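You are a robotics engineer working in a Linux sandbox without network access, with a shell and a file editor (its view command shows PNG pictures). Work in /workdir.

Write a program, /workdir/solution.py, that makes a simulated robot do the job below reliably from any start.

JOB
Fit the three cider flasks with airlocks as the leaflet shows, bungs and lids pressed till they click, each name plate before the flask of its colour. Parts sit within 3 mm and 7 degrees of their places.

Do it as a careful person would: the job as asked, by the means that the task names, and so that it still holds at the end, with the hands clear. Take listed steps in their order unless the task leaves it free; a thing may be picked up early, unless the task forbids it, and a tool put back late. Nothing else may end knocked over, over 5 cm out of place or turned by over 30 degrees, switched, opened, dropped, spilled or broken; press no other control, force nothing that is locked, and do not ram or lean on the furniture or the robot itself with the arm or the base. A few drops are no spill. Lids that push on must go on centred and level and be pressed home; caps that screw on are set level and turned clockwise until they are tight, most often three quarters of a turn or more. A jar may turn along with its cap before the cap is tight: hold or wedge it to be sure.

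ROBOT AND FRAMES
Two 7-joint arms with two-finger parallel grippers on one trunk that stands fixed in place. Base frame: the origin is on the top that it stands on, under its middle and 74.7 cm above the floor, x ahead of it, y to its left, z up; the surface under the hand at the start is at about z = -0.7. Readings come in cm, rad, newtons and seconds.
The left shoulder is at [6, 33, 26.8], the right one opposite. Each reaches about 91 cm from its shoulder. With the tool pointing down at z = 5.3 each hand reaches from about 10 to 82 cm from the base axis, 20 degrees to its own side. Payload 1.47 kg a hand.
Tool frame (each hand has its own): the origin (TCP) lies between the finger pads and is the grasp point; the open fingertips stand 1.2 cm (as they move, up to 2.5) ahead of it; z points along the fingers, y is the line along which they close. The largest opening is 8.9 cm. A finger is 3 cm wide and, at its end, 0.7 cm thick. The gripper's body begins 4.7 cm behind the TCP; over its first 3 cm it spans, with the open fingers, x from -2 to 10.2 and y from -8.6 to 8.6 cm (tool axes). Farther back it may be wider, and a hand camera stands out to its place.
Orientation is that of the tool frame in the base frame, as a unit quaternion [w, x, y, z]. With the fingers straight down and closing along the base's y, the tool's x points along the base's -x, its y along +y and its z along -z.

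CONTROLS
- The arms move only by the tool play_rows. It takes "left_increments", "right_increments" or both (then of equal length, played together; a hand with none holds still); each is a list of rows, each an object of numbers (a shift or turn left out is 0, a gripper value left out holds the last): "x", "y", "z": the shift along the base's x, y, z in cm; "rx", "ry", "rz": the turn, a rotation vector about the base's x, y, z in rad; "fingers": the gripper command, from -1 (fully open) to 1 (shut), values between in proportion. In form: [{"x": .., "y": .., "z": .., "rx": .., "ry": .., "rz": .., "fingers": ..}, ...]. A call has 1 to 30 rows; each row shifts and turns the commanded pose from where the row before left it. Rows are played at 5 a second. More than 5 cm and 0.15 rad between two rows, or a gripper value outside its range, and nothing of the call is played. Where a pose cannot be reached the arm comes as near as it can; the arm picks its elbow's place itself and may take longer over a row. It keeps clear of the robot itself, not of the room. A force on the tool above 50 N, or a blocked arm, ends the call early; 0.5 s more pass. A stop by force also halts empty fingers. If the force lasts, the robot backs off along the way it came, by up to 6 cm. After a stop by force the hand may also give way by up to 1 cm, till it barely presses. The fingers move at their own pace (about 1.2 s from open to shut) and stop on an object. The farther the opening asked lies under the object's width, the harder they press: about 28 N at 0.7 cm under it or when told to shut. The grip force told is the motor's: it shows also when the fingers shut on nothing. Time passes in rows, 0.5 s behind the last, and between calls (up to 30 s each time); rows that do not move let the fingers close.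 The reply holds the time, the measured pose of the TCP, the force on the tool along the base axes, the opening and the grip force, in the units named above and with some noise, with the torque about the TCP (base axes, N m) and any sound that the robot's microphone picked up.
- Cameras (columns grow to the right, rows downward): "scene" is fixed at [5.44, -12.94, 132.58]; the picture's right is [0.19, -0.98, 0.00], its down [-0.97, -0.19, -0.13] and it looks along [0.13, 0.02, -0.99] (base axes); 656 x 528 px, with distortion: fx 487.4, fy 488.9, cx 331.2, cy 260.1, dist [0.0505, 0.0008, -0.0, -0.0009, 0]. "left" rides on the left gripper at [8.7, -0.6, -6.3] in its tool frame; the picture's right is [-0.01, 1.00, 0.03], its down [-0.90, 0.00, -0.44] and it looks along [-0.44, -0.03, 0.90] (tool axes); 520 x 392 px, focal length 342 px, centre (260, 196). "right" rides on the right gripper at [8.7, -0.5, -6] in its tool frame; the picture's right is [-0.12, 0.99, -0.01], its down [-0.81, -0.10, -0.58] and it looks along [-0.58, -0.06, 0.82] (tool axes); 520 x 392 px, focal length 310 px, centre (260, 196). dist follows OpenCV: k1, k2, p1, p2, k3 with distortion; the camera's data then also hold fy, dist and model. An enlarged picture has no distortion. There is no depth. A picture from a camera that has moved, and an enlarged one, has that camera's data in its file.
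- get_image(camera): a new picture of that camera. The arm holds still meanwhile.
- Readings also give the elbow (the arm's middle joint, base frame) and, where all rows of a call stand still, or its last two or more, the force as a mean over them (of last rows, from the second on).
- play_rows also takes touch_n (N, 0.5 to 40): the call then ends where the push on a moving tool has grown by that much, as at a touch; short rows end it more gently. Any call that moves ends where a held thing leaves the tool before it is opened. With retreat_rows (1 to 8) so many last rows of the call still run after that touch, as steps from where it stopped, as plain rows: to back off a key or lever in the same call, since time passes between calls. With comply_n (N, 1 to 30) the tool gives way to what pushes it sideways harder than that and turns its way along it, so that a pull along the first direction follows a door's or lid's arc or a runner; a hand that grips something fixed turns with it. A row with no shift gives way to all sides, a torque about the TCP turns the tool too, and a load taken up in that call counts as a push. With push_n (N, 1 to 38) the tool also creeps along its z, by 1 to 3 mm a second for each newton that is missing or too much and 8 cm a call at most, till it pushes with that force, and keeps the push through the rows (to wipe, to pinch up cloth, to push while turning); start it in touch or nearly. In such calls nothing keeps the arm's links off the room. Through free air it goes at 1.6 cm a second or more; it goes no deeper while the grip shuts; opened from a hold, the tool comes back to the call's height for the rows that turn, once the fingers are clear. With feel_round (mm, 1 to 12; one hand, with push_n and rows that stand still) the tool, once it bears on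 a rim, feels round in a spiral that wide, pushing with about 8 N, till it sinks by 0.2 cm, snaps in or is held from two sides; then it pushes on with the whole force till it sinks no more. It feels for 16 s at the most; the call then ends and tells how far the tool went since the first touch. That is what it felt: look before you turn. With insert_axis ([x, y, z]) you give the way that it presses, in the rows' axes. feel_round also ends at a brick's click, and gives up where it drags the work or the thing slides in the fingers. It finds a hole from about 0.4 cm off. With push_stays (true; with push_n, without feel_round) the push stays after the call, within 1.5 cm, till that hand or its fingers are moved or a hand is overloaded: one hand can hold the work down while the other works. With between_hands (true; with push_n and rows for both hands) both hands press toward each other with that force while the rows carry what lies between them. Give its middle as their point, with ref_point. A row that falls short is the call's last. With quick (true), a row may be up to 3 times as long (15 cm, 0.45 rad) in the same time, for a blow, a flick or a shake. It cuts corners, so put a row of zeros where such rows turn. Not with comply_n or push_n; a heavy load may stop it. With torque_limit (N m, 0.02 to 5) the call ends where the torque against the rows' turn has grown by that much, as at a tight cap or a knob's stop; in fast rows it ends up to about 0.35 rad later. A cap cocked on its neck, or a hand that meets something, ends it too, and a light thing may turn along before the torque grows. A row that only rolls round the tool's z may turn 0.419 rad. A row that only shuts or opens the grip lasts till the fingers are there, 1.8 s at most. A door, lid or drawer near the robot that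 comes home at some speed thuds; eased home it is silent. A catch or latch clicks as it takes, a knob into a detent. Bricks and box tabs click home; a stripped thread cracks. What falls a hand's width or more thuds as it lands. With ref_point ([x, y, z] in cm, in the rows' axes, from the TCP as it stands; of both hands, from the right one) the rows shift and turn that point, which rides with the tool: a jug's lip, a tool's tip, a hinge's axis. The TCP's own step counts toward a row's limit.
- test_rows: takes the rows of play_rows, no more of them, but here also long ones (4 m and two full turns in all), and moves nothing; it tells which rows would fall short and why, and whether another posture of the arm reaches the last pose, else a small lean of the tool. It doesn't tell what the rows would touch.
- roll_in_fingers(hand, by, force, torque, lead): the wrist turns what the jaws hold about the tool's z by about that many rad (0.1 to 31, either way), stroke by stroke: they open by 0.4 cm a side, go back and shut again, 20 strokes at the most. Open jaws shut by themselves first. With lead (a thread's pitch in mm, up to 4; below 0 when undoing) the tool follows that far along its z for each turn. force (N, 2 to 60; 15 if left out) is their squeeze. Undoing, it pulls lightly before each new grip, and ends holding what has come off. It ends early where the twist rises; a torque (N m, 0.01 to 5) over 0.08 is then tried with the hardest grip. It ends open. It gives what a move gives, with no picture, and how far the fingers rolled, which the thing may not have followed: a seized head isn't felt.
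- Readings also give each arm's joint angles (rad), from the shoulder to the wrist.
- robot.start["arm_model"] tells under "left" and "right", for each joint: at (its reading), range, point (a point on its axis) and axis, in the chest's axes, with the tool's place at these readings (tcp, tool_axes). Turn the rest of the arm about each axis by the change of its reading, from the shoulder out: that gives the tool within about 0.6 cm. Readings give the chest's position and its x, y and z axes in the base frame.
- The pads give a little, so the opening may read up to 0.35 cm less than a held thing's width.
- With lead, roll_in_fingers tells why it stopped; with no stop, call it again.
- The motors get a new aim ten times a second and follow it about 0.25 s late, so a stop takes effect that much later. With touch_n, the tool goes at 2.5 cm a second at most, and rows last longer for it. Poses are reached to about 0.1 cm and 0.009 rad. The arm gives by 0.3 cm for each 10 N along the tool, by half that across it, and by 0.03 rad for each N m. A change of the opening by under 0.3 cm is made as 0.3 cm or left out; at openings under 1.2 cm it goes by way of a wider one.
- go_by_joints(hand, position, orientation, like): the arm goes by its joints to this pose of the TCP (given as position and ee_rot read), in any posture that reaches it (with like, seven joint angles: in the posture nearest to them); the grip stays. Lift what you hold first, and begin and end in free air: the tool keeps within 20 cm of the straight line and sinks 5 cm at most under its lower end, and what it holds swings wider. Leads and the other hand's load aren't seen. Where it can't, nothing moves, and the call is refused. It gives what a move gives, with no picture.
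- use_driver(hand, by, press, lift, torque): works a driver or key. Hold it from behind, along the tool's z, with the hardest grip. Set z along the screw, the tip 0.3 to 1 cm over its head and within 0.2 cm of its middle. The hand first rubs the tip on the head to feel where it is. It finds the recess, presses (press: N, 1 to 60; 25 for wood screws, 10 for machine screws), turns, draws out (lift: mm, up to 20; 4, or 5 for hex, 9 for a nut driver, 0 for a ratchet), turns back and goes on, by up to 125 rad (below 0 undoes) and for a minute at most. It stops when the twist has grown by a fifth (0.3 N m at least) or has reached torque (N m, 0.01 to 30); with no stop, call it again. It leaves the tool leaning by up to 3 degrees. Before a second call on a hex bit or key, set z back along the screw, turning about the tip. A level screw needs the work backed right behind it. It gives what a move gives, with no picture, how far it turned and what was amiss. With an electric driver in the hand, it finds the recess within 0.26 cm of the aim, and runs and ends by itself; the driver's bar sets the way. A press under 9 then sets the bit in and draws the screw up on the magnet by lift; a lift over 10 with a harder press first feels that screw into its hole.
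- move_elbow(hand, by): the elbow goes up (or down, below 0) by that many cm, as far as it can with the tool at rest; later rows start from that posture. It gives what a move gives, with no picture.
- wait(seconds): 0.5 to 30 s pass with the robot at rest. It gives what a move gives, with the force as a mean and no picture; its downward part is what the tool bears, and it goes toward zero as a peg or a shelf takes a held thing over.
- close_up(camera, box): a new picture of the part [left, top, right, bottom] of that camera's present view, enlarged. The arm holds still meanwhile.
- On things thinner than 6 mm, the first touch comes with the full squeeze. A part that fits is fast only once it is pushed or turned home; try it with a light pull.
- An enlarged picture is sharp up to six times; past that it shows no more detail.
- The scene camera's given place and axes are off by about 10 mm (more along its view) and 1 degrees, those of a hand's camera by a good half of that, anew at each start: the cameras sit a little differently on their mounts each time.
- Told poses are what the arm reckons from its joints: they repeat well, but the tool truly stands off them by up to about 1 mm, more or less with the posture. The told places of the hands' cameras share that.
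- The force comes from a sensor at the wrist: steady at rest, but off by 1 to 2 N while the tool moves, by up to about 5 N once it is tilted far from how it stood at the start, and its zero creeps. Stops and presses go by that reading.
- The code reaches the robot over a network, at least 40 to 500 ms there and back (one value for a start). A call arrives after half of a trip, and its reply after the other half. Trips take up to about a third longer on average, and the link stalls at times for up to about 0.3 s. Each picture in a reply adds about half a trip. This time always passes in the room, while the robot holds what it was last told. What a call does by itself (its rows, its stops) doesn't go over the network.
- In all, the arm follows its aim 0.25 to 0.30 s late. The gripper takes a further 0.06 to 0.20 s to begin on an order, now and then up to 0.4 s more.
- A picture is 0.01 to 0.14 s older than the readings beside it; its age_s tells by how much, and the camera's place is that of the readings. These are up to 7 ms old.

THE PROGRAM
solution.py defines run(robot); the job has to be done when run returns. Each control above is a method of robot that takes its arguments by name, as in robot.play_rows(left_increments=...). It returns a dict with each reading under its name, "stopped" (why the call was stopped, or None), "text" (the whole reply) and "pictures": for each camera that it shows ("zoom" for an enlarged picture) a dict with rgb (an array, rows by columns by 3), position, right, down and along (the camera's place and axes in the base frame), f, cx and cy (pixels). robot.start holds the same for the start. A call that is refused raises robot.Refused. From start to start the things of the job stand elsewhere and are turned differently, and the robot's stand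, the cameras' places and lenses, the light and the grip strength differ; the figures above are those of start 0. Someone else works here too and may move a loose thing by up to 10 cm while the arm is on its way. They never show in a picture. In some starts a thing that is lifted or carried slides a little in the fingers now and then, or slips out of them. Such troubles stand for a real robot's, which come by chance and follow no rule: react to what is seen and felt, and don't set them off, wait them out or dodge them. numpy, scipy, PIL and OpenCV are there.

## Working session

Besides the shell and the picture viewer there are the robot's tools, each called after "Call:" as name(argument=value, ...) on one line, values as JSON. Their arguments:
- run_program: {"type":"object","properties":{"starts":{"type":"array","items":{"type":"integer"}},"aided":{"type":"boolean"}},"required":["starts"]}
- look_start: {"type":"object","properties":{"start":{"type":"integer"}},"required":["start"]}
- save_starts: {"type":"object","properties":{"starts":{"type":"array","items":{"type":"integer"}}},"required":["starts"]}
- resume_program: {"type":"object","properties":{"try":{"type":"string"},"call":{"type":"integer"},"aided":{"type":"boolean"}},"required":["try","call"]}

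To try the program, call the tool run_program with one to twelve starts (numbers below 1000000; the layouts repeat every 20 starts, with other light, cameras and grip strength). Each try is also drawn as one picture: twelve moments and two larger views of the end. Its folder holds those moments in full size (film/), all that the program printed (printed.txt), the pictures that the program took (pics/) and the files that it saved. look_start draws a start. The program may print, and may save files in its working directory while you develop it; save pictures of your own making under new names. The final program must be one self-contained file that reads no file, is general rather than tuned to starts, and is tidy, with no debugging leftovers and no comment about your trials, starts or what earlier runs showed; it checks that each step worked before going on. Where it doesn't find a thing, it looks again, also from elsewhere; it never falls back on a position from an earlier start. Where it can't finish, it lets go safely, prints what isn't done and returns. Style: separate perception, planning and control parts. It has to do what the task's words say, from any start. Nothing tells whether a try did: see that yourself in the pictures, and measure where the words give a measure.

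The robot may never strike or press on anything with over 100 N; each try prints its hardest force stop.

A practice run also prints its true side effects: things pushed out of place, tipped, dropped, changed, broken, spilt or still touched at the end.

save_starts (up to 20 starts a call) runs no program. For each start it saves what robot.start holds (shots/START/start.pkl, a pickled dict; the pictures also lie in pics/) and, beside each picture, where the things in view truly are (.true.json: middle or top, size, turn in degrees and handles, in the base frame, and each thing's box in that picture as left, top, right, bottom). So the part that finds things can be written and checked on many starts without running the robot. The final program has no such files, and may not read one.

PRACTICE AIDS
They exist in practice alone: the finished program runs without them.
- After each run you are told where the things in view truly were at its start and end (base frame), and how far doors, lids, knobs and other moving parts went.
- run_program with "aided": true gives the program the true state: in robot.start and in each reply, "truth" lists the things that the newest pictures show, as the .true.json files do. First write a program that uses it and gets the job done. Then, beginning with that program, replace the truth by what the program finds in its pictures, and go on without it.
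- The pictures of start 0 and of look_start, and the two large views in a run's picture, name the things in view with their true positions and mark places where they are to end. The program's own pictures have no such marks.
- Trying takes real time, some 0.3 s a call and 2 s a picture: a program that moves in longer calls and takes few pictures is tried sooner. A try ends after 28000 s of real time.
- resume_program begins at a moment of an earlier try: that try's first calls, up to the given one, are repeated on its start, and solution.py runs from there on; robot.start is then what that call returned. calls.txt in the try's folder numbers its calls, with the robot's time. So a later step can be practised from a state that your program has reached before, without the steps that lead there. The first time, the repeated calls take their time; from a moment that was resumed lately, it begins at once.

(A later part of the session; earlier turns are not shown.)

```bash
cd /workdir; cat src/40_control.py
```

```text
# ======================================================================================
# Control: the arms and their cameras
# ======================================================================================

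TOUCH = 4.0  # the least force that is told from the sensor's noise
LEAST_STIFFNESS = 10.0  # of an outstretched arm, in N for each cm


class Setback(Exception):
    """A step did not work out; what comes next depends on what is then seen."""


class Refusal(Setback):
    """The robot has not begun a move."""


class Driver:
    """Moves one arm at a time, and keeps the other one out of its way."""

    def __init__(self, robot, world):
        self.robot, self.world = robot, world
        self.arms = [Arm(side, robot.start) for side in ("left", "right")]
        self.clicks = 0

    def other(self, arm):
        return self.arms[arm is self.arms[0]]

    def space(self, arm, opening, **details):
        return working_space(self.world, self.arms, arm, opening, **details)

    def call(self, control, **arguments):
        """Runs a control that moves, and takes in its readings."""
        try:
            reply = getattr(self.robot, control)(**arguments)
        except self.robot.Refused as refusal:
            raise Refusal(f"{control} was refused: {refusal}") from refusal
        self.clicks += any(sound in str(reply.get("heard")) for sound in ("snap", "click"))
        for arm in self.arms:
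            arm.read(reply)
        for arm in self.arms:
            if arm.load and not arm.is_gripping:  # the grip also slackens for a moment when a part slides
                arm.read(self.robot.wait(seconds=1.0))
            if arm.load and not arm.is_gripping:
                lost, arm.load = replace(arm.load, pose=arm.tool @ arm.load.pose), None
                self.world.lose(lost)
                raise Setback(f"the {lost.shape.name} has left the fingers")
        return reply

    def look(self, arm):
        picture = self.robot.get_image(camera=arm.side)["pictures"][arm.side]
        other = self.other(arm)
        return View(picture, arm, np.vstack([MAST, arm.link_spheres(arm.posture), other.spheres(other.posture)]))

    def play(self, arm, rows, **options):
        for first in range(0, len(rows), 30):
            reply = self.call("play_rows", **{f"{arm.side}_increments": rows[first:first + 30]}, **options)
            if reply["stopped"]:
                break
        return reply

    def set_fingers(self, arm, opening):
        self.play(arm, [{"fingers": float(np.clip(1 - 2 * opening / FULL_OPENING, -1, 1))}] * 2)

    def move(self, arm, goal, stride=3.0, **options):
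        """Takes the tool straight to a pose. Returns whether nothing stopped it."""
        poses = [arm.tool, *straight_line(arm.tool, goal, stride)]
        steps = [np.concatenate(difference(*pair)).tolist() for pair in itertools.pairwise(poses)]
        rows = [dict(zip(("x", "y", "z", "rx", "ry", "rz"), step)) for step in steps]
        return not self.play(arm, rows, **options)["stopped"]

    def ease(self, arm, goal):
        """The same slowly, and no farther than to a touch."""
        return self.move(arm, goal, 0.4, touch_n=TOUCH)

    def centre(self, arm, goal):
        """Nudges the tool about a pose until the held part stands right on its place.

        The joints take their aims in steps, so that each move ends a little off, and each in another way.
        """
        nudges = np.zeros((20, 3))
        for count in range(len(nudges)):
            error = carried(goal, arm.load.middle) - carried(arm.tool, arm.load.middle)
            is_there = length(error[:2]) < 0.025 + 0.003 * count and abs(error[2]) < 0.1
            is_held_up = length(nudges.sum(axis=0)) > 0.35
            if is_there or is_held_up:
                break
            nudges[count] = 0.5 * error + 0.04 * (-1) ** (count // 2) * Z
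            self.play(arm, [dict(zip("xyz", nudges[count].tolist()))])

    def arrive(self, arm, goal, gently=False, play=0.25):
        """Takes the tool through free air to a pose, and makes sure that it gets there."""
        for _ in range(3):
            unhindered = self.move(arm, goal, 0.5, touch_n=TOUCH) if gently else self.move(arm, goal)
            shift, turn = difference(arm.tool, goal)
            if length(shift) < play and length(turn) < 0.12 * play:
                return
            if not unhindered:
                break
        raise Setback(f"the {arm.side} hand is held up {length(shift):.1f} cm from its aim")

    def reach(self, arm, goal, gently=False):
        """The same on the way down to a part or a place, noting the way back."""
        arm.way_back.append(arm.tool)
        self.arrive(arm, goal, gently)

    def back_out(self, arm, keep=0):
        """Retraces the way by which the hand has come down, but for its first so many legs."""
        for goal in arm.way_back[keep:][::-1]:
            self.arrive(arm, goal, play=0.8)
            arm.way_back.pop()

    def sink(self, arm, goal, force):
        """Goes straight down past the level of a pose until a force is met. Returns how far above it the tool ends.

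        If the force is not met, what the arm has not followed of the move is taken back.
        """
        aim = at_level(arm.tool, goal[2, 3] - 0.4 - force / LEAST_STIFFNESS)
        if self.move(arm, aim, 0.25, touch_n=force):
            self.play(arm, [{"z": (arm.tool[2, 3] - aim[2, 3]).item() / 3}] * 3)
        return arm.tool[2, 3] - goal[2, 3]

    def swing(self, arm, posture):
        tool = arm.tool_at(posture)
        x, y, z, w = Rotation.from_matrix(tool[:3, :3]).as_quat().tolist()
        reply = self.call("go_by_joints", hand=arm.side, position=tool[:3, 3].tolist(),
                          orientation=[w, x, y, z], like=posture.tolist())
        if reply["stopped"]:
            raise Setback(reply["stopped"])

    def travel(self, arm, posture):
        """Takes an arm to a posture by its joints, at cruise level."""
        self.back_out(arm)
        other = self.other(arm)
        space = Space(self.world, arm, other.spheres(other.posture), arm.opening, arm.load)
        for choice in range(3):
            for route in itertools.islice(space.routes(arm.posture, posture), choice, choice + 1):
                with suppress(Refusal):
                    for stop in route:
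                        self.swing(arm, stop)
                    return
        arm.shunned.append(posture)
        raise Setback(f"the {arm.side} arm has no free way")

    def park(self, arm):
        if arm.way_back or np.abs(arm.posture - arm.parking).max() > 0.3:
            self.travel(arm, arm.parking)

    def bring(self, arm, posture):
        self.park(self.other(arm))
        self.travel(arm, posture)

    def enter(self, visit):
        self.bring(visit.arm, visit.entry_posture)
        self.reach(visit.arm, visit.look)


# ======================================================================================
# Control: looking round
# ======================================================================================

# Whence the rack is looked at: the bearing in its frame, the angle from the vertical, and the picture's top.
RACK_SIGHTS = np.radians([(0, 35, 90), (90, 40, 90), (180, 35, 90), (-90, 15, 0)])
MOST_LOOKS = 16  # in one search


class Scout:
    """Takes the pictures from which the world is known."""

    def __init__(self, driver):
        self.driver, self.world, self.arms = driver, driver.world, driver.arms
        self.losses_searched = 0

    def look_at(self, target, direction, distance, upward=np.zeros(3), arms=None):
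        """A list with a view of a target by the handiest arm; it is empty if no arm can take one."""
        for arm in arms or sorted(self.arms, key=lambda arm: abs(length((target - arm.shoulder)[:2]) - 35)):
            for posture in self.driver.space(arm, arm.opening).viewpoints(target, direction, distance, upward)[:9:8]:
                with suppress(Setback):
                    self.driver.bring(arm, posture)
                    return [self.driver.look(arm)]
        return []

    def locate_rack(self):
        """Looks out from high up until the rack is found. Returns the views."""
        headings, views = {arm: min(arm.heading, 25) for arm in self.arms}, []
        for turn, pitch in ((0, -12), (35, -12), (0, -30), (0, 10), (70, -12)):
            for arm in sorted(self.arms, key=lambda arm: -arm.tool[2, 3]):
                with suppress(Setback):
                    self.driver.bring(arm, lookout(arm, headings[arm] + turn, pitch))
                    arm.parking = arm.parking if turn else arm.posture
                    views.append(self.driver.look(arm))
            self.world.rack = views and find_rack(views, self.arms, self.world.fixtures)
            if self.world.rack:
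                return views
        raise Setback("the rack is not to be seen")

    def study_rack(self, views, swerve):
        """Adds views from all round the rack, and calibrates the cameras on it."""
        rack = self.world.rack
        for arm in sorted(self.arms, key=lambda arm: -length(arm.shoulder - rack.middle)):
            for bearing, slant, top in RACK_SIGHTS:
                direction = np.cos(slant) * Z + np.sin(slant) * level_direction(bearing + swerve)
                direction, upward = np.array([direction, level_direction(top)]) @ rack.pose[:3, :3].T
                views += self.look_at(rack.middle, direction, 46, upward, [arm])
        self.world.rack = calibrate(rack, views, self.world.screens())

    def feel_bench(self, views):
        """Finds the height of the bench by touch, and makes the cameras agree with it."""
        driver, world, opening, height = self.driver, self.world, 2.0, 1.2
        for visit in itertools.islice(bench_visits(world, self.arms, opening, height), 3):
            with suppress(Setback):
                driver.set_fingers(visit.arm, opening)
                driver.enter(visit)
                driver.reach(visit.arm, visit.goal, gently=True)
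                error = driver.sink(visit.arm, shifted(-height * Z) @ visit.goal, 1.5 * TOUCH)
                driver.back_out(visit.arm)
                if abs(error) < 0.7:
                    for thing in [world.rack, *world.loose]:
                        thing.pose = shifted(error * Z) @ thing.pose
                    world.rack = calibrate(world.rack, views, world.screens(), rise=0.0)
                    for part in world.parts(*KINDS):
                        part.scale = world.rack.scale
                    return

    def survey(self):
        """Finds the rack and all that lies about. Returns the kind of name plate for each flask."""
        world = self.world
        world.fixtures = [Thing(ARM_FOOT, shifted(arm.shoulder * (1, 1, 0))) for arm in self.arms]
        world.fixtures.append(Thing(MAST_FOOT, np.eye(4)))
        views = self.locate_rack()
        world.fixtures.append(Thing(WALL, world.rack.pose))
        for arm in self.arms:
            arm.parking = parking(world, arm)
        for swerve in (0.0, 0.6, -0.6):
            self.study_rack(views, swerve)
            if plates := match_plates(views, world):
                self.search(list(views), FURNITURE)
                self.feel_bench(views)
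                return plates
        raise Setback("the colours of the flasks can't be told apart")

    def search(self, views, furniture=()):
        """Looks over the bench until all parts, and any furniture asked for, are found or no place is left.

        It begins with two looks at each place where something has lately gone missing.
        """
        def looks_at(place, radius=6):
            return sum(length(place - spot) < radius for spot in tried)

        world, tried = self.world, []
        losses, self.losses_searched = world.losses[self.losses_searched:], len(world.losses)
        for count in range(MOST_LOOKS + 1):
            targets = [loss for loss in losses if looks_at(loss, 12) < 2]
            if not targets or count == MOST_LOOKS:
                doubtful = take_stock(world, views) if views else []
                world.admit([thing for thing in doubtful if thing.shape in KINDS and looks_at(thing.middle) > 2])
                wants_parts = any(map(world.missing, KINDS))
                unsure = [thing.middle for thing in doubtful
                          if world.missing(thing.shape) and looks_at(thing.middle) <= 2 * (thing.shape in KINDS)]
                unseen = least_seen(views, world, 2.5 if wants_parts else 1.0, tried, losses)
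                targets = unsure + unseen if count % 3 < 2 else unseen + unsure
                if count == MOST_LOOKS or not (targets and any(map(world.missing, [*KINDS, *furniture]))):
                    break
            tried.append(targets[0])
            away = unit((targets[0] - world.rack.middle) * (1, 1, 0))
            views += self.look_at(targets[0], Z + 0.2 * away + 0.3 * level_direction(2.4 * count), 46)
        world.admit(doubtful)


# ======================================================================================
# Control: moving the parts
# ======================================================================================

SEATING_PLAY = 0.35  # how far above its place a part may seem to stop and still be in it
SEEN_PLAY = 0.5  # and how far from it it may seem to the camera
CENTRE_PLAYS = (0.18, 0.25)  # the same for a part that nothing centres: at first, and once it has been set anew
SEEN_TILT = 0.12
HELD_PRESS = 28.0  # with more than this, a part slides in the fingers
BEFORE_SLOT = 0.8  # how far in front of its slot a plate is stood to be gripped anew


class Fitter:
    """Carries out one transfer."""

    def __init__(self, driver, transfer):
        self.driver, self.world, self.transfer = driver, driver.world, transfer
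        self.arm, self.kind, self.width = transfer.pick.arm, transfer.part.shape, transfer.grasp.width
        self.origin = transfer.pick

    def part_at(self, visit):
        """The part as it stands when the hand is at the goal of a visit."""
        return replace(self.transfer.part, pose=visit.goal @ inverse(self.transfer.grasp.pose))

    def has_room(self, visit, play):
        space = self.driver.space(self.arm, (self.width, self.width + play), ignore=[self.transfer.part])
        return space.hand_room(np.array([visit.above, visit.goal])).min() > -HAND_MARGIN

    def look_at_part(self, expected):
        """Returns the part's pose as it is seen now, provided that it is near the expected one."""
        part = self.transfer.part
        follow_up(self.world, self.driver.look(self.arm), part)
        seen = replace(part, pose=nearest_spin(part, expected))
        is_gone = part not in self.world.loose or length(seen.corners - expected.corners).max() > 1.2
        if is_gone or seen.pose[:3, 2] @ expected.pose[:3, 2] < 0.97:
            raise Setback(f"the {self.kind.name} does not lie as it was seen")
        return seen.pose

    def take(self):
        """Comes down on the part, with a last look just before the fingers pass it, and grips it."""
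        driver, arm, part = self.driver, self.arm, self.transfer.part
        driver.back_out(arm)
        driver.set_fingers(arm, self.width + PICK_PLAY)
        driver.enter(self.origin)
        planned = self.part_at(self.origin)
        pose = self.look_at_part(planned)
        self.origin = self.origin.moved(pose @ inverse(planned.pose))
        if not self.has_room(self.origin, PICK_PLAY):
            raise Setback(f"the fingers have no room beside the {self.kind.name}")
        poses = np.array(straight_line(self.origin.look, self.origin.above, 0.5))
        driver.reach(arm, poses[part.distance(carried(poses, fingertip(arm.opening) * Z)) > 0.8][-1], gently=True)
        if not has_stayed(part, driver.look(arm), self.world):
            self.world.lose(part)
            raise Setback(f"the {self.kind.name} has been moved")
        driver.arrive(arm, self.origin.above, gently=True)
        driver.reach(arm, self.origin.goal, gently=True)
        self.world.loose.remove(part)
        self.grip(replace(part, pose=pose))

    def grip(self, part):
        """Closes the fingers on a part, which centres it between them."""
        driver, arm = self.driver, self.arm
        driver.set_fingers(arm, self.width - self.kind.squeeze)
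        if not (arm.is_gripping and -0.8 < arm.opening - self.width < 0.45):
            self.world.lose(part)
            driver.set_fingers(arm, self.width + PICK_PLAY)
            raise Setback(f"the fingers have not closed on the {self.kind.name}")
        in_hand = inverse(arm.tool) @ part.pose
        arm.load = replace(part, pose=shifted(-replace(part, pose=in_hand).middle * Y) @ in_hand)

    def corrected(self, planned, view, held, at_rack):
        """A visit, corrected by where a view shows the held part and, if it goes there, the rack."""
        self.arm.load = replace(held, pose=inverse(view.tool) @ held.pose)
        offset = rack_offset(view, self.world, held) if at_rack else np.eye(4)
        goal = offset @ self.part_at(planned).pose @ inverse(self.arm.load.pose)
        visit = planned.moved(goal @ inverse(planned.goal))
        visit.above = shifted(planned.above[:3, 3] - planned.goal[:3, 3]) @ goal
        if at_rack and not self.has_room(visit, PLACE_PLAY):
            raise Setback(f"the {self.kind.name} sits too far askew in the fingers")
        return visit

    def line_up(self, planned, at_rack):
        """Brings the held part over its place, as the camera sees both. Returns the corrected visit."""
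        driver, arm = self.driver, self.arm
        driver.reach(arm, planned.above, gently=not at_rack)
        for _ in range(3):
            view = driver.look(arm)
            held = find_held(replace(arm.load, pose=view.tool @ arm.load.pose), view)
            visit = self.corrected(planned, view, held, at_rack)
            shift, turn = difference(arm.tool, visit.above)
            driver.move(arm, visit.above, 1.0)
            if length(shift) < 0.4 and length(turn) < 0.05:
                break
        return visit

    def square_up(self, planned):
        """Stands a plate that is held by its faces on the board and grips it anew. Returns the corrected visit.

        The camera sees it edge-on, and can't tell how it has swung on the way.
        """
        driver, arm, seat = self.driver, self.arm, self.transfer.seat
        stand = planned.moved(shifted(self.kind.depth * seat.scale * Z - BEFORE_SLOT * seat.pose[:3, 1]))
        driver.reach(arm, stand.above)
        arm.way_back.append(arm.tool)
        driver.sink(arm, stand.goal, TOUCH)
        self.let_go()
        driver.move(arm, stand.goal, 1.0)
        self.grip(self.part_at(stand))
        view = driver.look(arm)
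        return self.corrected(planned, view, find_standing(self.part_at(stand), view, self.world), at_rack=True)

    def let_go(self):
        self.arm.load = None
        self.driver.set_fingers(self.arm, max(self.width, self.arm.opening) + PLACE_PLAY)

    def set_down(self, planned):
        """Rests the part on the bench, or in the place from which it was taken."""
        driver, arm = self.driver, self.arm
        driver.enter(planned)
        visit = self.line_up(planned, at_rack=False)
        arm.way_back.append(arm.tool)
        for _ in range(3):
            if driver.sink(arm, visit.goal, TOUCH) < SEATING_PLAY:
                break
        self.let_go()
        self.world.loose.append(self.part_at(planned))

    def lower(self, goal):
        """Lowers the held part, harder if it catches on a rim. Returns how far above its place it stops."""
        driver, arm = self.driver, self.arm
        driver.ease(arm, shifted((self.kind.depth + 0.4) * Z) @ goal)
        height = driver.sink(arm, goal, TOUCH)
        return height if height < SEATING_PLAY else driver.sink(arm, goal, 2 * TOUCH)

    def insert(self, planned):
        """Puts the held part into its place, feeling round for it if need be. Returns whether it is in."""
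        driver, arm, kind = self.driver, self.arm, self.kind
        goal = self.line_up(planned, at_rack=True).goal
        arm.way_back.append(arm.tool)
        if kind.let_go:
            if is_clear := driver.ease(arm, goal):
                driver.centre(arm, goal)
            return is_clear
        height = self.lower(goal)
        if not SEATING_PLAY < height < kind.depth + SEATING_PLAY:
            return height < SEATING_PLAY
        driver.play(arm, [{}] * 10, push_n=min(kind.press + 2, HELD_PRESS), feel_round=5, insert_axis=[0, 0, -1])
        return arm.tool[2, 3] - goal[2, 3] < max(SEATING_PLAY, 0.4 * kind.depth)

    def insert_edge_on(self, planned):
        """The same for a plate that is held by its faces, which is tried at several places over its slot.

        If it stops half way in, it has swung in the fingers.
        """
        driver, arm, seat = self.driver, self.arm, self.transfer.seat
        visit, depth = self.square_up(planned), self.kind.depth * seat.scale
        for shift in ((0, 0), (0.3, 0), (-0.3, 0), (0, 0.2), (0, -0.2), (0.6, 0), (-0.6, 0)):
            goal = shifted(seat.pose[:3, :2] @ shift) @ visit.goal
            over = shifted((depth + 0.7) * Z) @ goal
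            driver.move(arm, at_level(arm.tool, over[2, 3]))
            arm.way_back[-1] = shifted(Z) @ over
            driver.move(arm, over, 0.5)
            height = self.lower(goal)
            if height < depth - 0.25:
                break
        return height < SEATING_PLAY

    def press_home(self):
        """Presses on the part's closed top with the fingertips."""
        driver, arm, part = self.driver, self.arm, self.transfer.seat
        opening, tool = 1.5, arm.tool
        corner = -PAD_WIDTH / 2 * np.clip(tool[2, 0] / 0.2, -1, 1)
        tip = carried(tool, (corner, 0, fingertip(opening)))
        tip[2] = Thing(finger_shape(opening), tool).corners[:, 2].min()
        touching = shifted(part.to_world(self.kind.height * Z) - tip) @ tool
        driver.arrive(arm, at_level(tool, touching[2, 3] + 1.2))
        arm.way_back[2:] = [arm.tool]
        driver.set_fingers(arm, opening)
        if arm.is_gripping:
            self.let_go()
            raise Setback(f"the {self.kind.name} stands too high to be pressed")
        driver.arrive(arm, shifted(1.2 * Z) @ touching)
        arm.way_back.append(arm.tool)
        driver.sink(arm, touching, self.kind.press)

    def check_seated(self):
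        """Looks whether the part is in its seat; if not, it counts as loose or lost again."""
        seat = self.transfer.seat
        self.driver.back_out(self.arm, keep=1)
        found = find_seated(seat, self.driver.look(self.arm), self.world)
        if not found:
            self.world.lose(seat)
            raise Setback(f"the {self.kind.name} is not where it was left")
        is_set_anew = bool(length(self.transfer.part.middle - seat.middle) < 1)
        is_off = length(found.middle - seat.middle) > (SEEN_PLAY if self.kind.press else CENTRE_PLAYS[is_set_anew])
        if self.kind.clicks or is_off or found.pose[2, 2] < np.cos(SEEN_TILT):
            self.world.loose.append(found)
            raise Setback(f"the {self.kind.name} is not home")

    def seat(self):
        """Puts the part into its seat, and makes sure that it is home: by its click if it has one."""
        def has_clicked():
            return self.kind.clicks and driver.clicks > clicks

        driver, arm, place = self.driver, self.arm, self.transfer.place
        driver.enter(place)
        clicks = driver.clicks
        insert = self.insert_edge_on if self.width < EDGE_ON_WIDTH else self.insert
        for _ in range(3):
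            driver.back_out(arm, keep=1)
            if insert(place) or has_clicked():
                break
        else:
            raise Setback(f"the {self.kind.name} does not go into its place")
        if not (self.kind.let_go or has_clicked()):
            driver.sink(arm, arm.tool, min(self.kind.press, HELD_PRESS))
        self.let_go()
        if self.kind.clicks and not has_clicked():
            with suppress(Setback):
                self.press_home()
        if not has_clicked():
            self.check_seated()


# ======================================================================================
# Control: the job
# ======================================================================================

FLASK_ORDER = (1, 0, 2)  # the middle flask is the hardest to get at once the others are fitted
ATTEMPTS = 6


class Job:
    """Works through the leaflet's steps."""

    def __init__(self, robot):
        self.world = World()
        self.driver = Driver(robot, self.world)
        self.scout = Scout(self.driver)

    def attempt(self, kind, flask):
        """Makes one transfer towards filling a seat. Returns False if there is none to be made."""
        world, driver = self.world, self.driver
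        if len(world.losses) > self.scout.losses_searched or not world.parts(kind):
            self.scout.search([])
        transfer = next_transfer(world, driver.arms, world.seat(kind, flask))
        if not transfer:
            for part in world.parts(kind):  # they may have been mistaken, and are looked for anew
                world.lose(part)
            return False
        fitter = Fitter(driver, transfer)
        try:
            fitter.take()
            if transfer.seat:
                fitter.seat()
                world.fitted[kind, flask] = transfer.seat
                fitter.arm.shunned.clear()
            else:
                fitter.set_down(transfer.place)
            driver.back_out(fitter.arm)
        except Setback as setback:
            print(f"Setback: {setback}.")
            fitter.arm.shunned.append(fitter.arm.posture)
            self.recover(fitter)
        return True

    def recover(self, fitter):
        """Puts back what is still held, and lifts the hand clear."""
        for _ in range(3):
            with suppress(Setback):
                if fitter.arm.load:
                    fitter.set_down(fitter.origin)
                self.driver.back_out(fitter.arm)
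                return
        raise Setback(f"the {fitter.arm.side} hand can't be got clear")

    def fill(self, kind, flask):
        for _ in range(ATTEMPTS):
            if (kind, flask) in self.world.fitted or not self.attempt(kind, flask):
                break

    def work(self):
        """Goes round the flasks twice in each step, as a seat may be easier to fill once other parts are gone."""
        plates = self.scout.survey()
        for flask in 2 * FLASK_ORDER:
            self.fill(plates[flask], flask)
        for step, kind in enumerate(AIRLOCK):
            for flask in 2 * FLASK_ORDER:
                if step == 0 or (AIRLOCK[step - 1], flask) in self.world.fitted:
                    self.fill(kind, flask)

    def withdraw(self):
        for arm in self.driver.arms:
            with suppress(Setback):
                self.driver.park(arm)

    def report(self):
        undone = []
        for flask, where in enumerate(("left", "middle", "right")):
            for name, kinds in [("name plate", PLATES)] + [(kind.name, [kind]) for kind in AIRLOCK]:
                if not any((kind, flask) in self.world.fitted for kind in kinds):
                    undone.append(f"the {name} of the {where} flask")
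        print("Not done: " + ", ".join(undone) + "." if undone else "All three flasks are fitted.")


def run(robot):
    job = Job(robot)
    try:
        job.work()
    except Setback as setback:
        print(f"Giving up: {setback}.")
    job.withdraw()
    job.report()
```

```bash
cd /workdir; sed -n 235,297p src/10_models.py; cat dev/x_dev.py; cat dev/liddrop.py; cat dev/odd.sh dev/tr.sh
```

```text
@dataclass(eq=False, kw_only=True)
class Kind(Shape):
    """A kind of part. Its origin is in the middle of its foot."""

    tint: tuple  # redness, yellowness and brightness against the table, as logarithms of ratios
    tint_spread: tuple
    seat: tuple  # y and z of its place in the rack
    depth: float  # how far it goes into, or over, what takes it
    grips: list
    squeeze: float  # how far the fingers are told to close beyond its width
    press: float  # the force with which it is pressed home
    tilts: tuple  # at which it can lie once it has fallen over, in degrees; it is laid down at the first
    is_round: bool = True
    clicks: bool = False
    let_go: float = 0.0  # how far above its place the fingers leave it

    @cached_property
    def height(self):
        """The height of its broad part."""
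        return self.corners[length(self.corners[:, :2]) > 1, 2].max()


PLATES = [Kind(f"{colour} name plate",
               [box(around(0, 4.81), around(0, 0.83), (0.27, 4.6), 0.3),
                box(around(0, 4.47), around(0, 0.5), (0, 0.27), 0.3)],
               tint=tint, tint_spread=(0.17, 0.2, 0.6), seat=(SLOT_Y, 0.5), depth=1.1,
               grips=[Grip(0.8, 2.4), Grip(0.8, 2.4, 0.15, aside=1.4), Grip(4.81, 2.9, 0.2, spin=np.pi / 2)],
               squeeze=1.2, press=8, tilts=(90,), is_round=False)
          for colour, tint in (("red", (0.9, 0.17, -0.3)), ("yellow", (0.18, 0.95, 0.0)),
                               ("green", (-0.38, 0.48, -0.3)))]
NAME_HEIGHT = 2.85  # a plate bears its name on both faces
BUNG = Kind("bung",
            [drum(4.1, (1.46, 2.9), spacing=0.35), drum(3.82, (2.9, 3.03), spacing=0.35),
             drum(2.93, (0.55, 1.46), spacing=0.35), drum(2.7, (0, 0.55), spacing=0.35)],
            [circle(1.42, 3.03), circle(1.42, 0.0), circle(3.82, 3.03, spacing=0.7)],
            tint=(0.73, 0.5, -0.2), tint_spread=(0.17, 0.2, 0.6),
            seat=(FLASK_Y, 16.26), depth=1.45, grips=[Grip(4.05, 1.85)],
            squeeze=1.5, press=40, tilts=(90, 65, 180), clicks=True)
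CUP = Kind("cup",
           [drum(4.2, (2.86, 7.42), spacing=0.35), drum(0.92, (0, 2.86), spacing=0.35), drum(1.0, (7.42, 7.84))],
           [circle(3.69, 7.42), circle(0.67, 7.84)],
           tint=(0.01, 0.06, -0.3), tint_spread=(0.07, 0.09, 1.1),
           seat=(FLASK_Y, 16.66), depth=2.6, grips=[Grip(4.15, 4.3), Grip(4.15, 5.8, 0.6)],
           squeeze=0.8, press=12, tilts=(90, 164))
BELL = Kind("bell", [drum(2.485, (0, 3.39), spacing=0.25), drum(2.18, (3.39, 3.6))],
            [circle(1.9, 0.0), circle(2.18, 3.6, spacing=0.2)],
            tint=(-0.38, -0.43, -0.3), tint_spread=(0.17, 0.2, 0.6),
            seat=(FLASK_Y, 21.16), depth=3.3, grips=[Grip(2.47, 2.5), Grip(2.47, 3.15, 0.25)],
            squeeze=0.7, press=0, tilts=(90, 180), let_go=0.7)
# A lid is let go before it meets the cup's rim: a held one jolts the cup, and the bell in it then slides aside.
LID = Kind("lid",
           [drum(4.84, (0, 1.24), spacing=0.4), drum(3.97, (1.24, 2.34), spacing=0.4), drum(3.67, (2.34, 2.49))],
           [circle(4.4, 0.0), circle(3.67, 2.49)],
           tint=(0.07, 0.08, -1.1), tint_spread=(0.09, 0.11, 0.4),
           seat=(FLASK_Y, 23.28), depth=0.8, grips=[Grip(4.3, 1.4), Grip(4.9, 0.3, 0.5)],
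           squeeze=1.5, press=40, tilts=(107, 180), clicks=True, let_go=0.85)
AIRLOCK = [BUNG, CUP, BELL, LID]
KINDS = PLATES + AIRLOCK
FURNITURE = [LEAFLET, BLOCK, REST]


_run = run
def run(robot):
    import sys; sys.path.insert(0,'/workdir/dev')
    from rec import Rec, watchdog
    import trace_dev
    watchdog(2700); robot=Rec(robot); trace_dev.install(globals(),robot)
    try: _run(robot)
    finally: robot.save()
"""true shift of the bell when a lid is let go and pressed, in the tool's level axes"""
from off import *
np.set_printoptions(formatter={'float':lambda x:'%+.2f'%x})
for run in sys.argv[1:]:
  for d in sorted(glob.glob(f'/workdir/runs/{run}*')):
    try: L=pickle.load(open(d+'/log.pkl','rb'))
    except Exception: continue
    C=L['calls']
    for i,(n,k,r) in enumerate(C):
        if n!='play_rows' or not isinstance(r,dict) or not isinstance(C[i-1][2],dict): continue
        h='left' if 'left_increments' in k else 'right'
        if 'fingers' not in k[h+'_increments'][0]: continue
        p=np.array(r[h+'_position'])
        def tr(j): return {t['name'].split()[-1]:t for t in C[j][2].get('truth') or [] if length((t['centre']-p)[:2])<3 and t['centre'][2]>12}
        a,b=tr(i-1),tr(i)
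        if 'lid' not in a or 'cup' not in a or C[i-1][2][h+'_gripper_force']<5: continue
        w,x,y,z=r[h+'_ee_rot']; M=Rotation.from_quat([x,y,z,w]).as_matrix(); yy=unit(M[:,1]*(1,1,0)); xx=np.cross(yy,-Z); A=np.array([xx,yy,Z]).T
        j0=max(j for j in range(i) if C[j][0]=='get_image')+1
        rel=np.mean([np.subtract(tr(j)['lid']['centre'],C[j][2][h+'_position']) for j in range(j0,i)],0)
        S=lambda u,v:(np.subtract(u['centre'],v['centre'])@A)[:2]
        e=tr(min(i+5,len(C)-1)); s=L['worlds'][max(L['worlds'])]['rack'][2]
        print(d[-3:],i+1,h[0],'s%.2f'%s,'t%+3d'%np.degrees(np.arcsin(M[:,2]@xx)),'w%.2f'%(C[i-1][2][h+'_gripper_width']/s),'lid',((rel+C[i-1][2][h+'_position']-a['cup']['centre'])@A)[:2],a['lid']['tilt'],'fall %.1f'%(a['lid']['centre'][2]-b['lid']['centre'][2]),
              *(['bell',S(a['bell'],a['cup']),'shift',S(b['bell'],a['bell']),b['bell']['tilt'],'end',S(e['bell'],e['cup'])] if 'bell' in a and 'bell' in e else []))
#!/bin/bash
# dev/odd.sh RUN...: only the unusual lines of traces
for d in "$@"; do for r in /workdir/runs/$d*; do echo "== $(basename $r)"; /workdir/dev/tr.sh $(basename $r) | grep "Setback\|# \|False\|None *$\|Giving\|Not done\|All three\|Error\|take_stock.*\[(" | grep -v "press_home" | cut -c1-130; done; done
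#!/bin/bash
# dev/tr.sh RUN [from-call] [to-call]: compact trace
grep -v "has_stayed True\|joints off\|take_stock views.*doubt \[\] *$\|set_fingers.* 0.[012] *$\|insert True\|# heard.*snap" /workdir/runs/$1*/printed.txt | awk -v a=${2:-0} -v b=${3:-99999} '{ if ($1 ~ /^[0-9]+$/) c=$1; if (c>=a && c<=b) print }' | sed 's/ q\[.*//; s/ losses.*//; s/  */ /g; s/\[(.*array.*//; s/ clicks / c/; s/share /s/; s/like /l/; s/next_transfer ====//; s/ name plate//g; s/\[ /[/g; s/ \]/]/g; s/ side.*\]//; s/; the commanded.*//' | cut -c1-170
```

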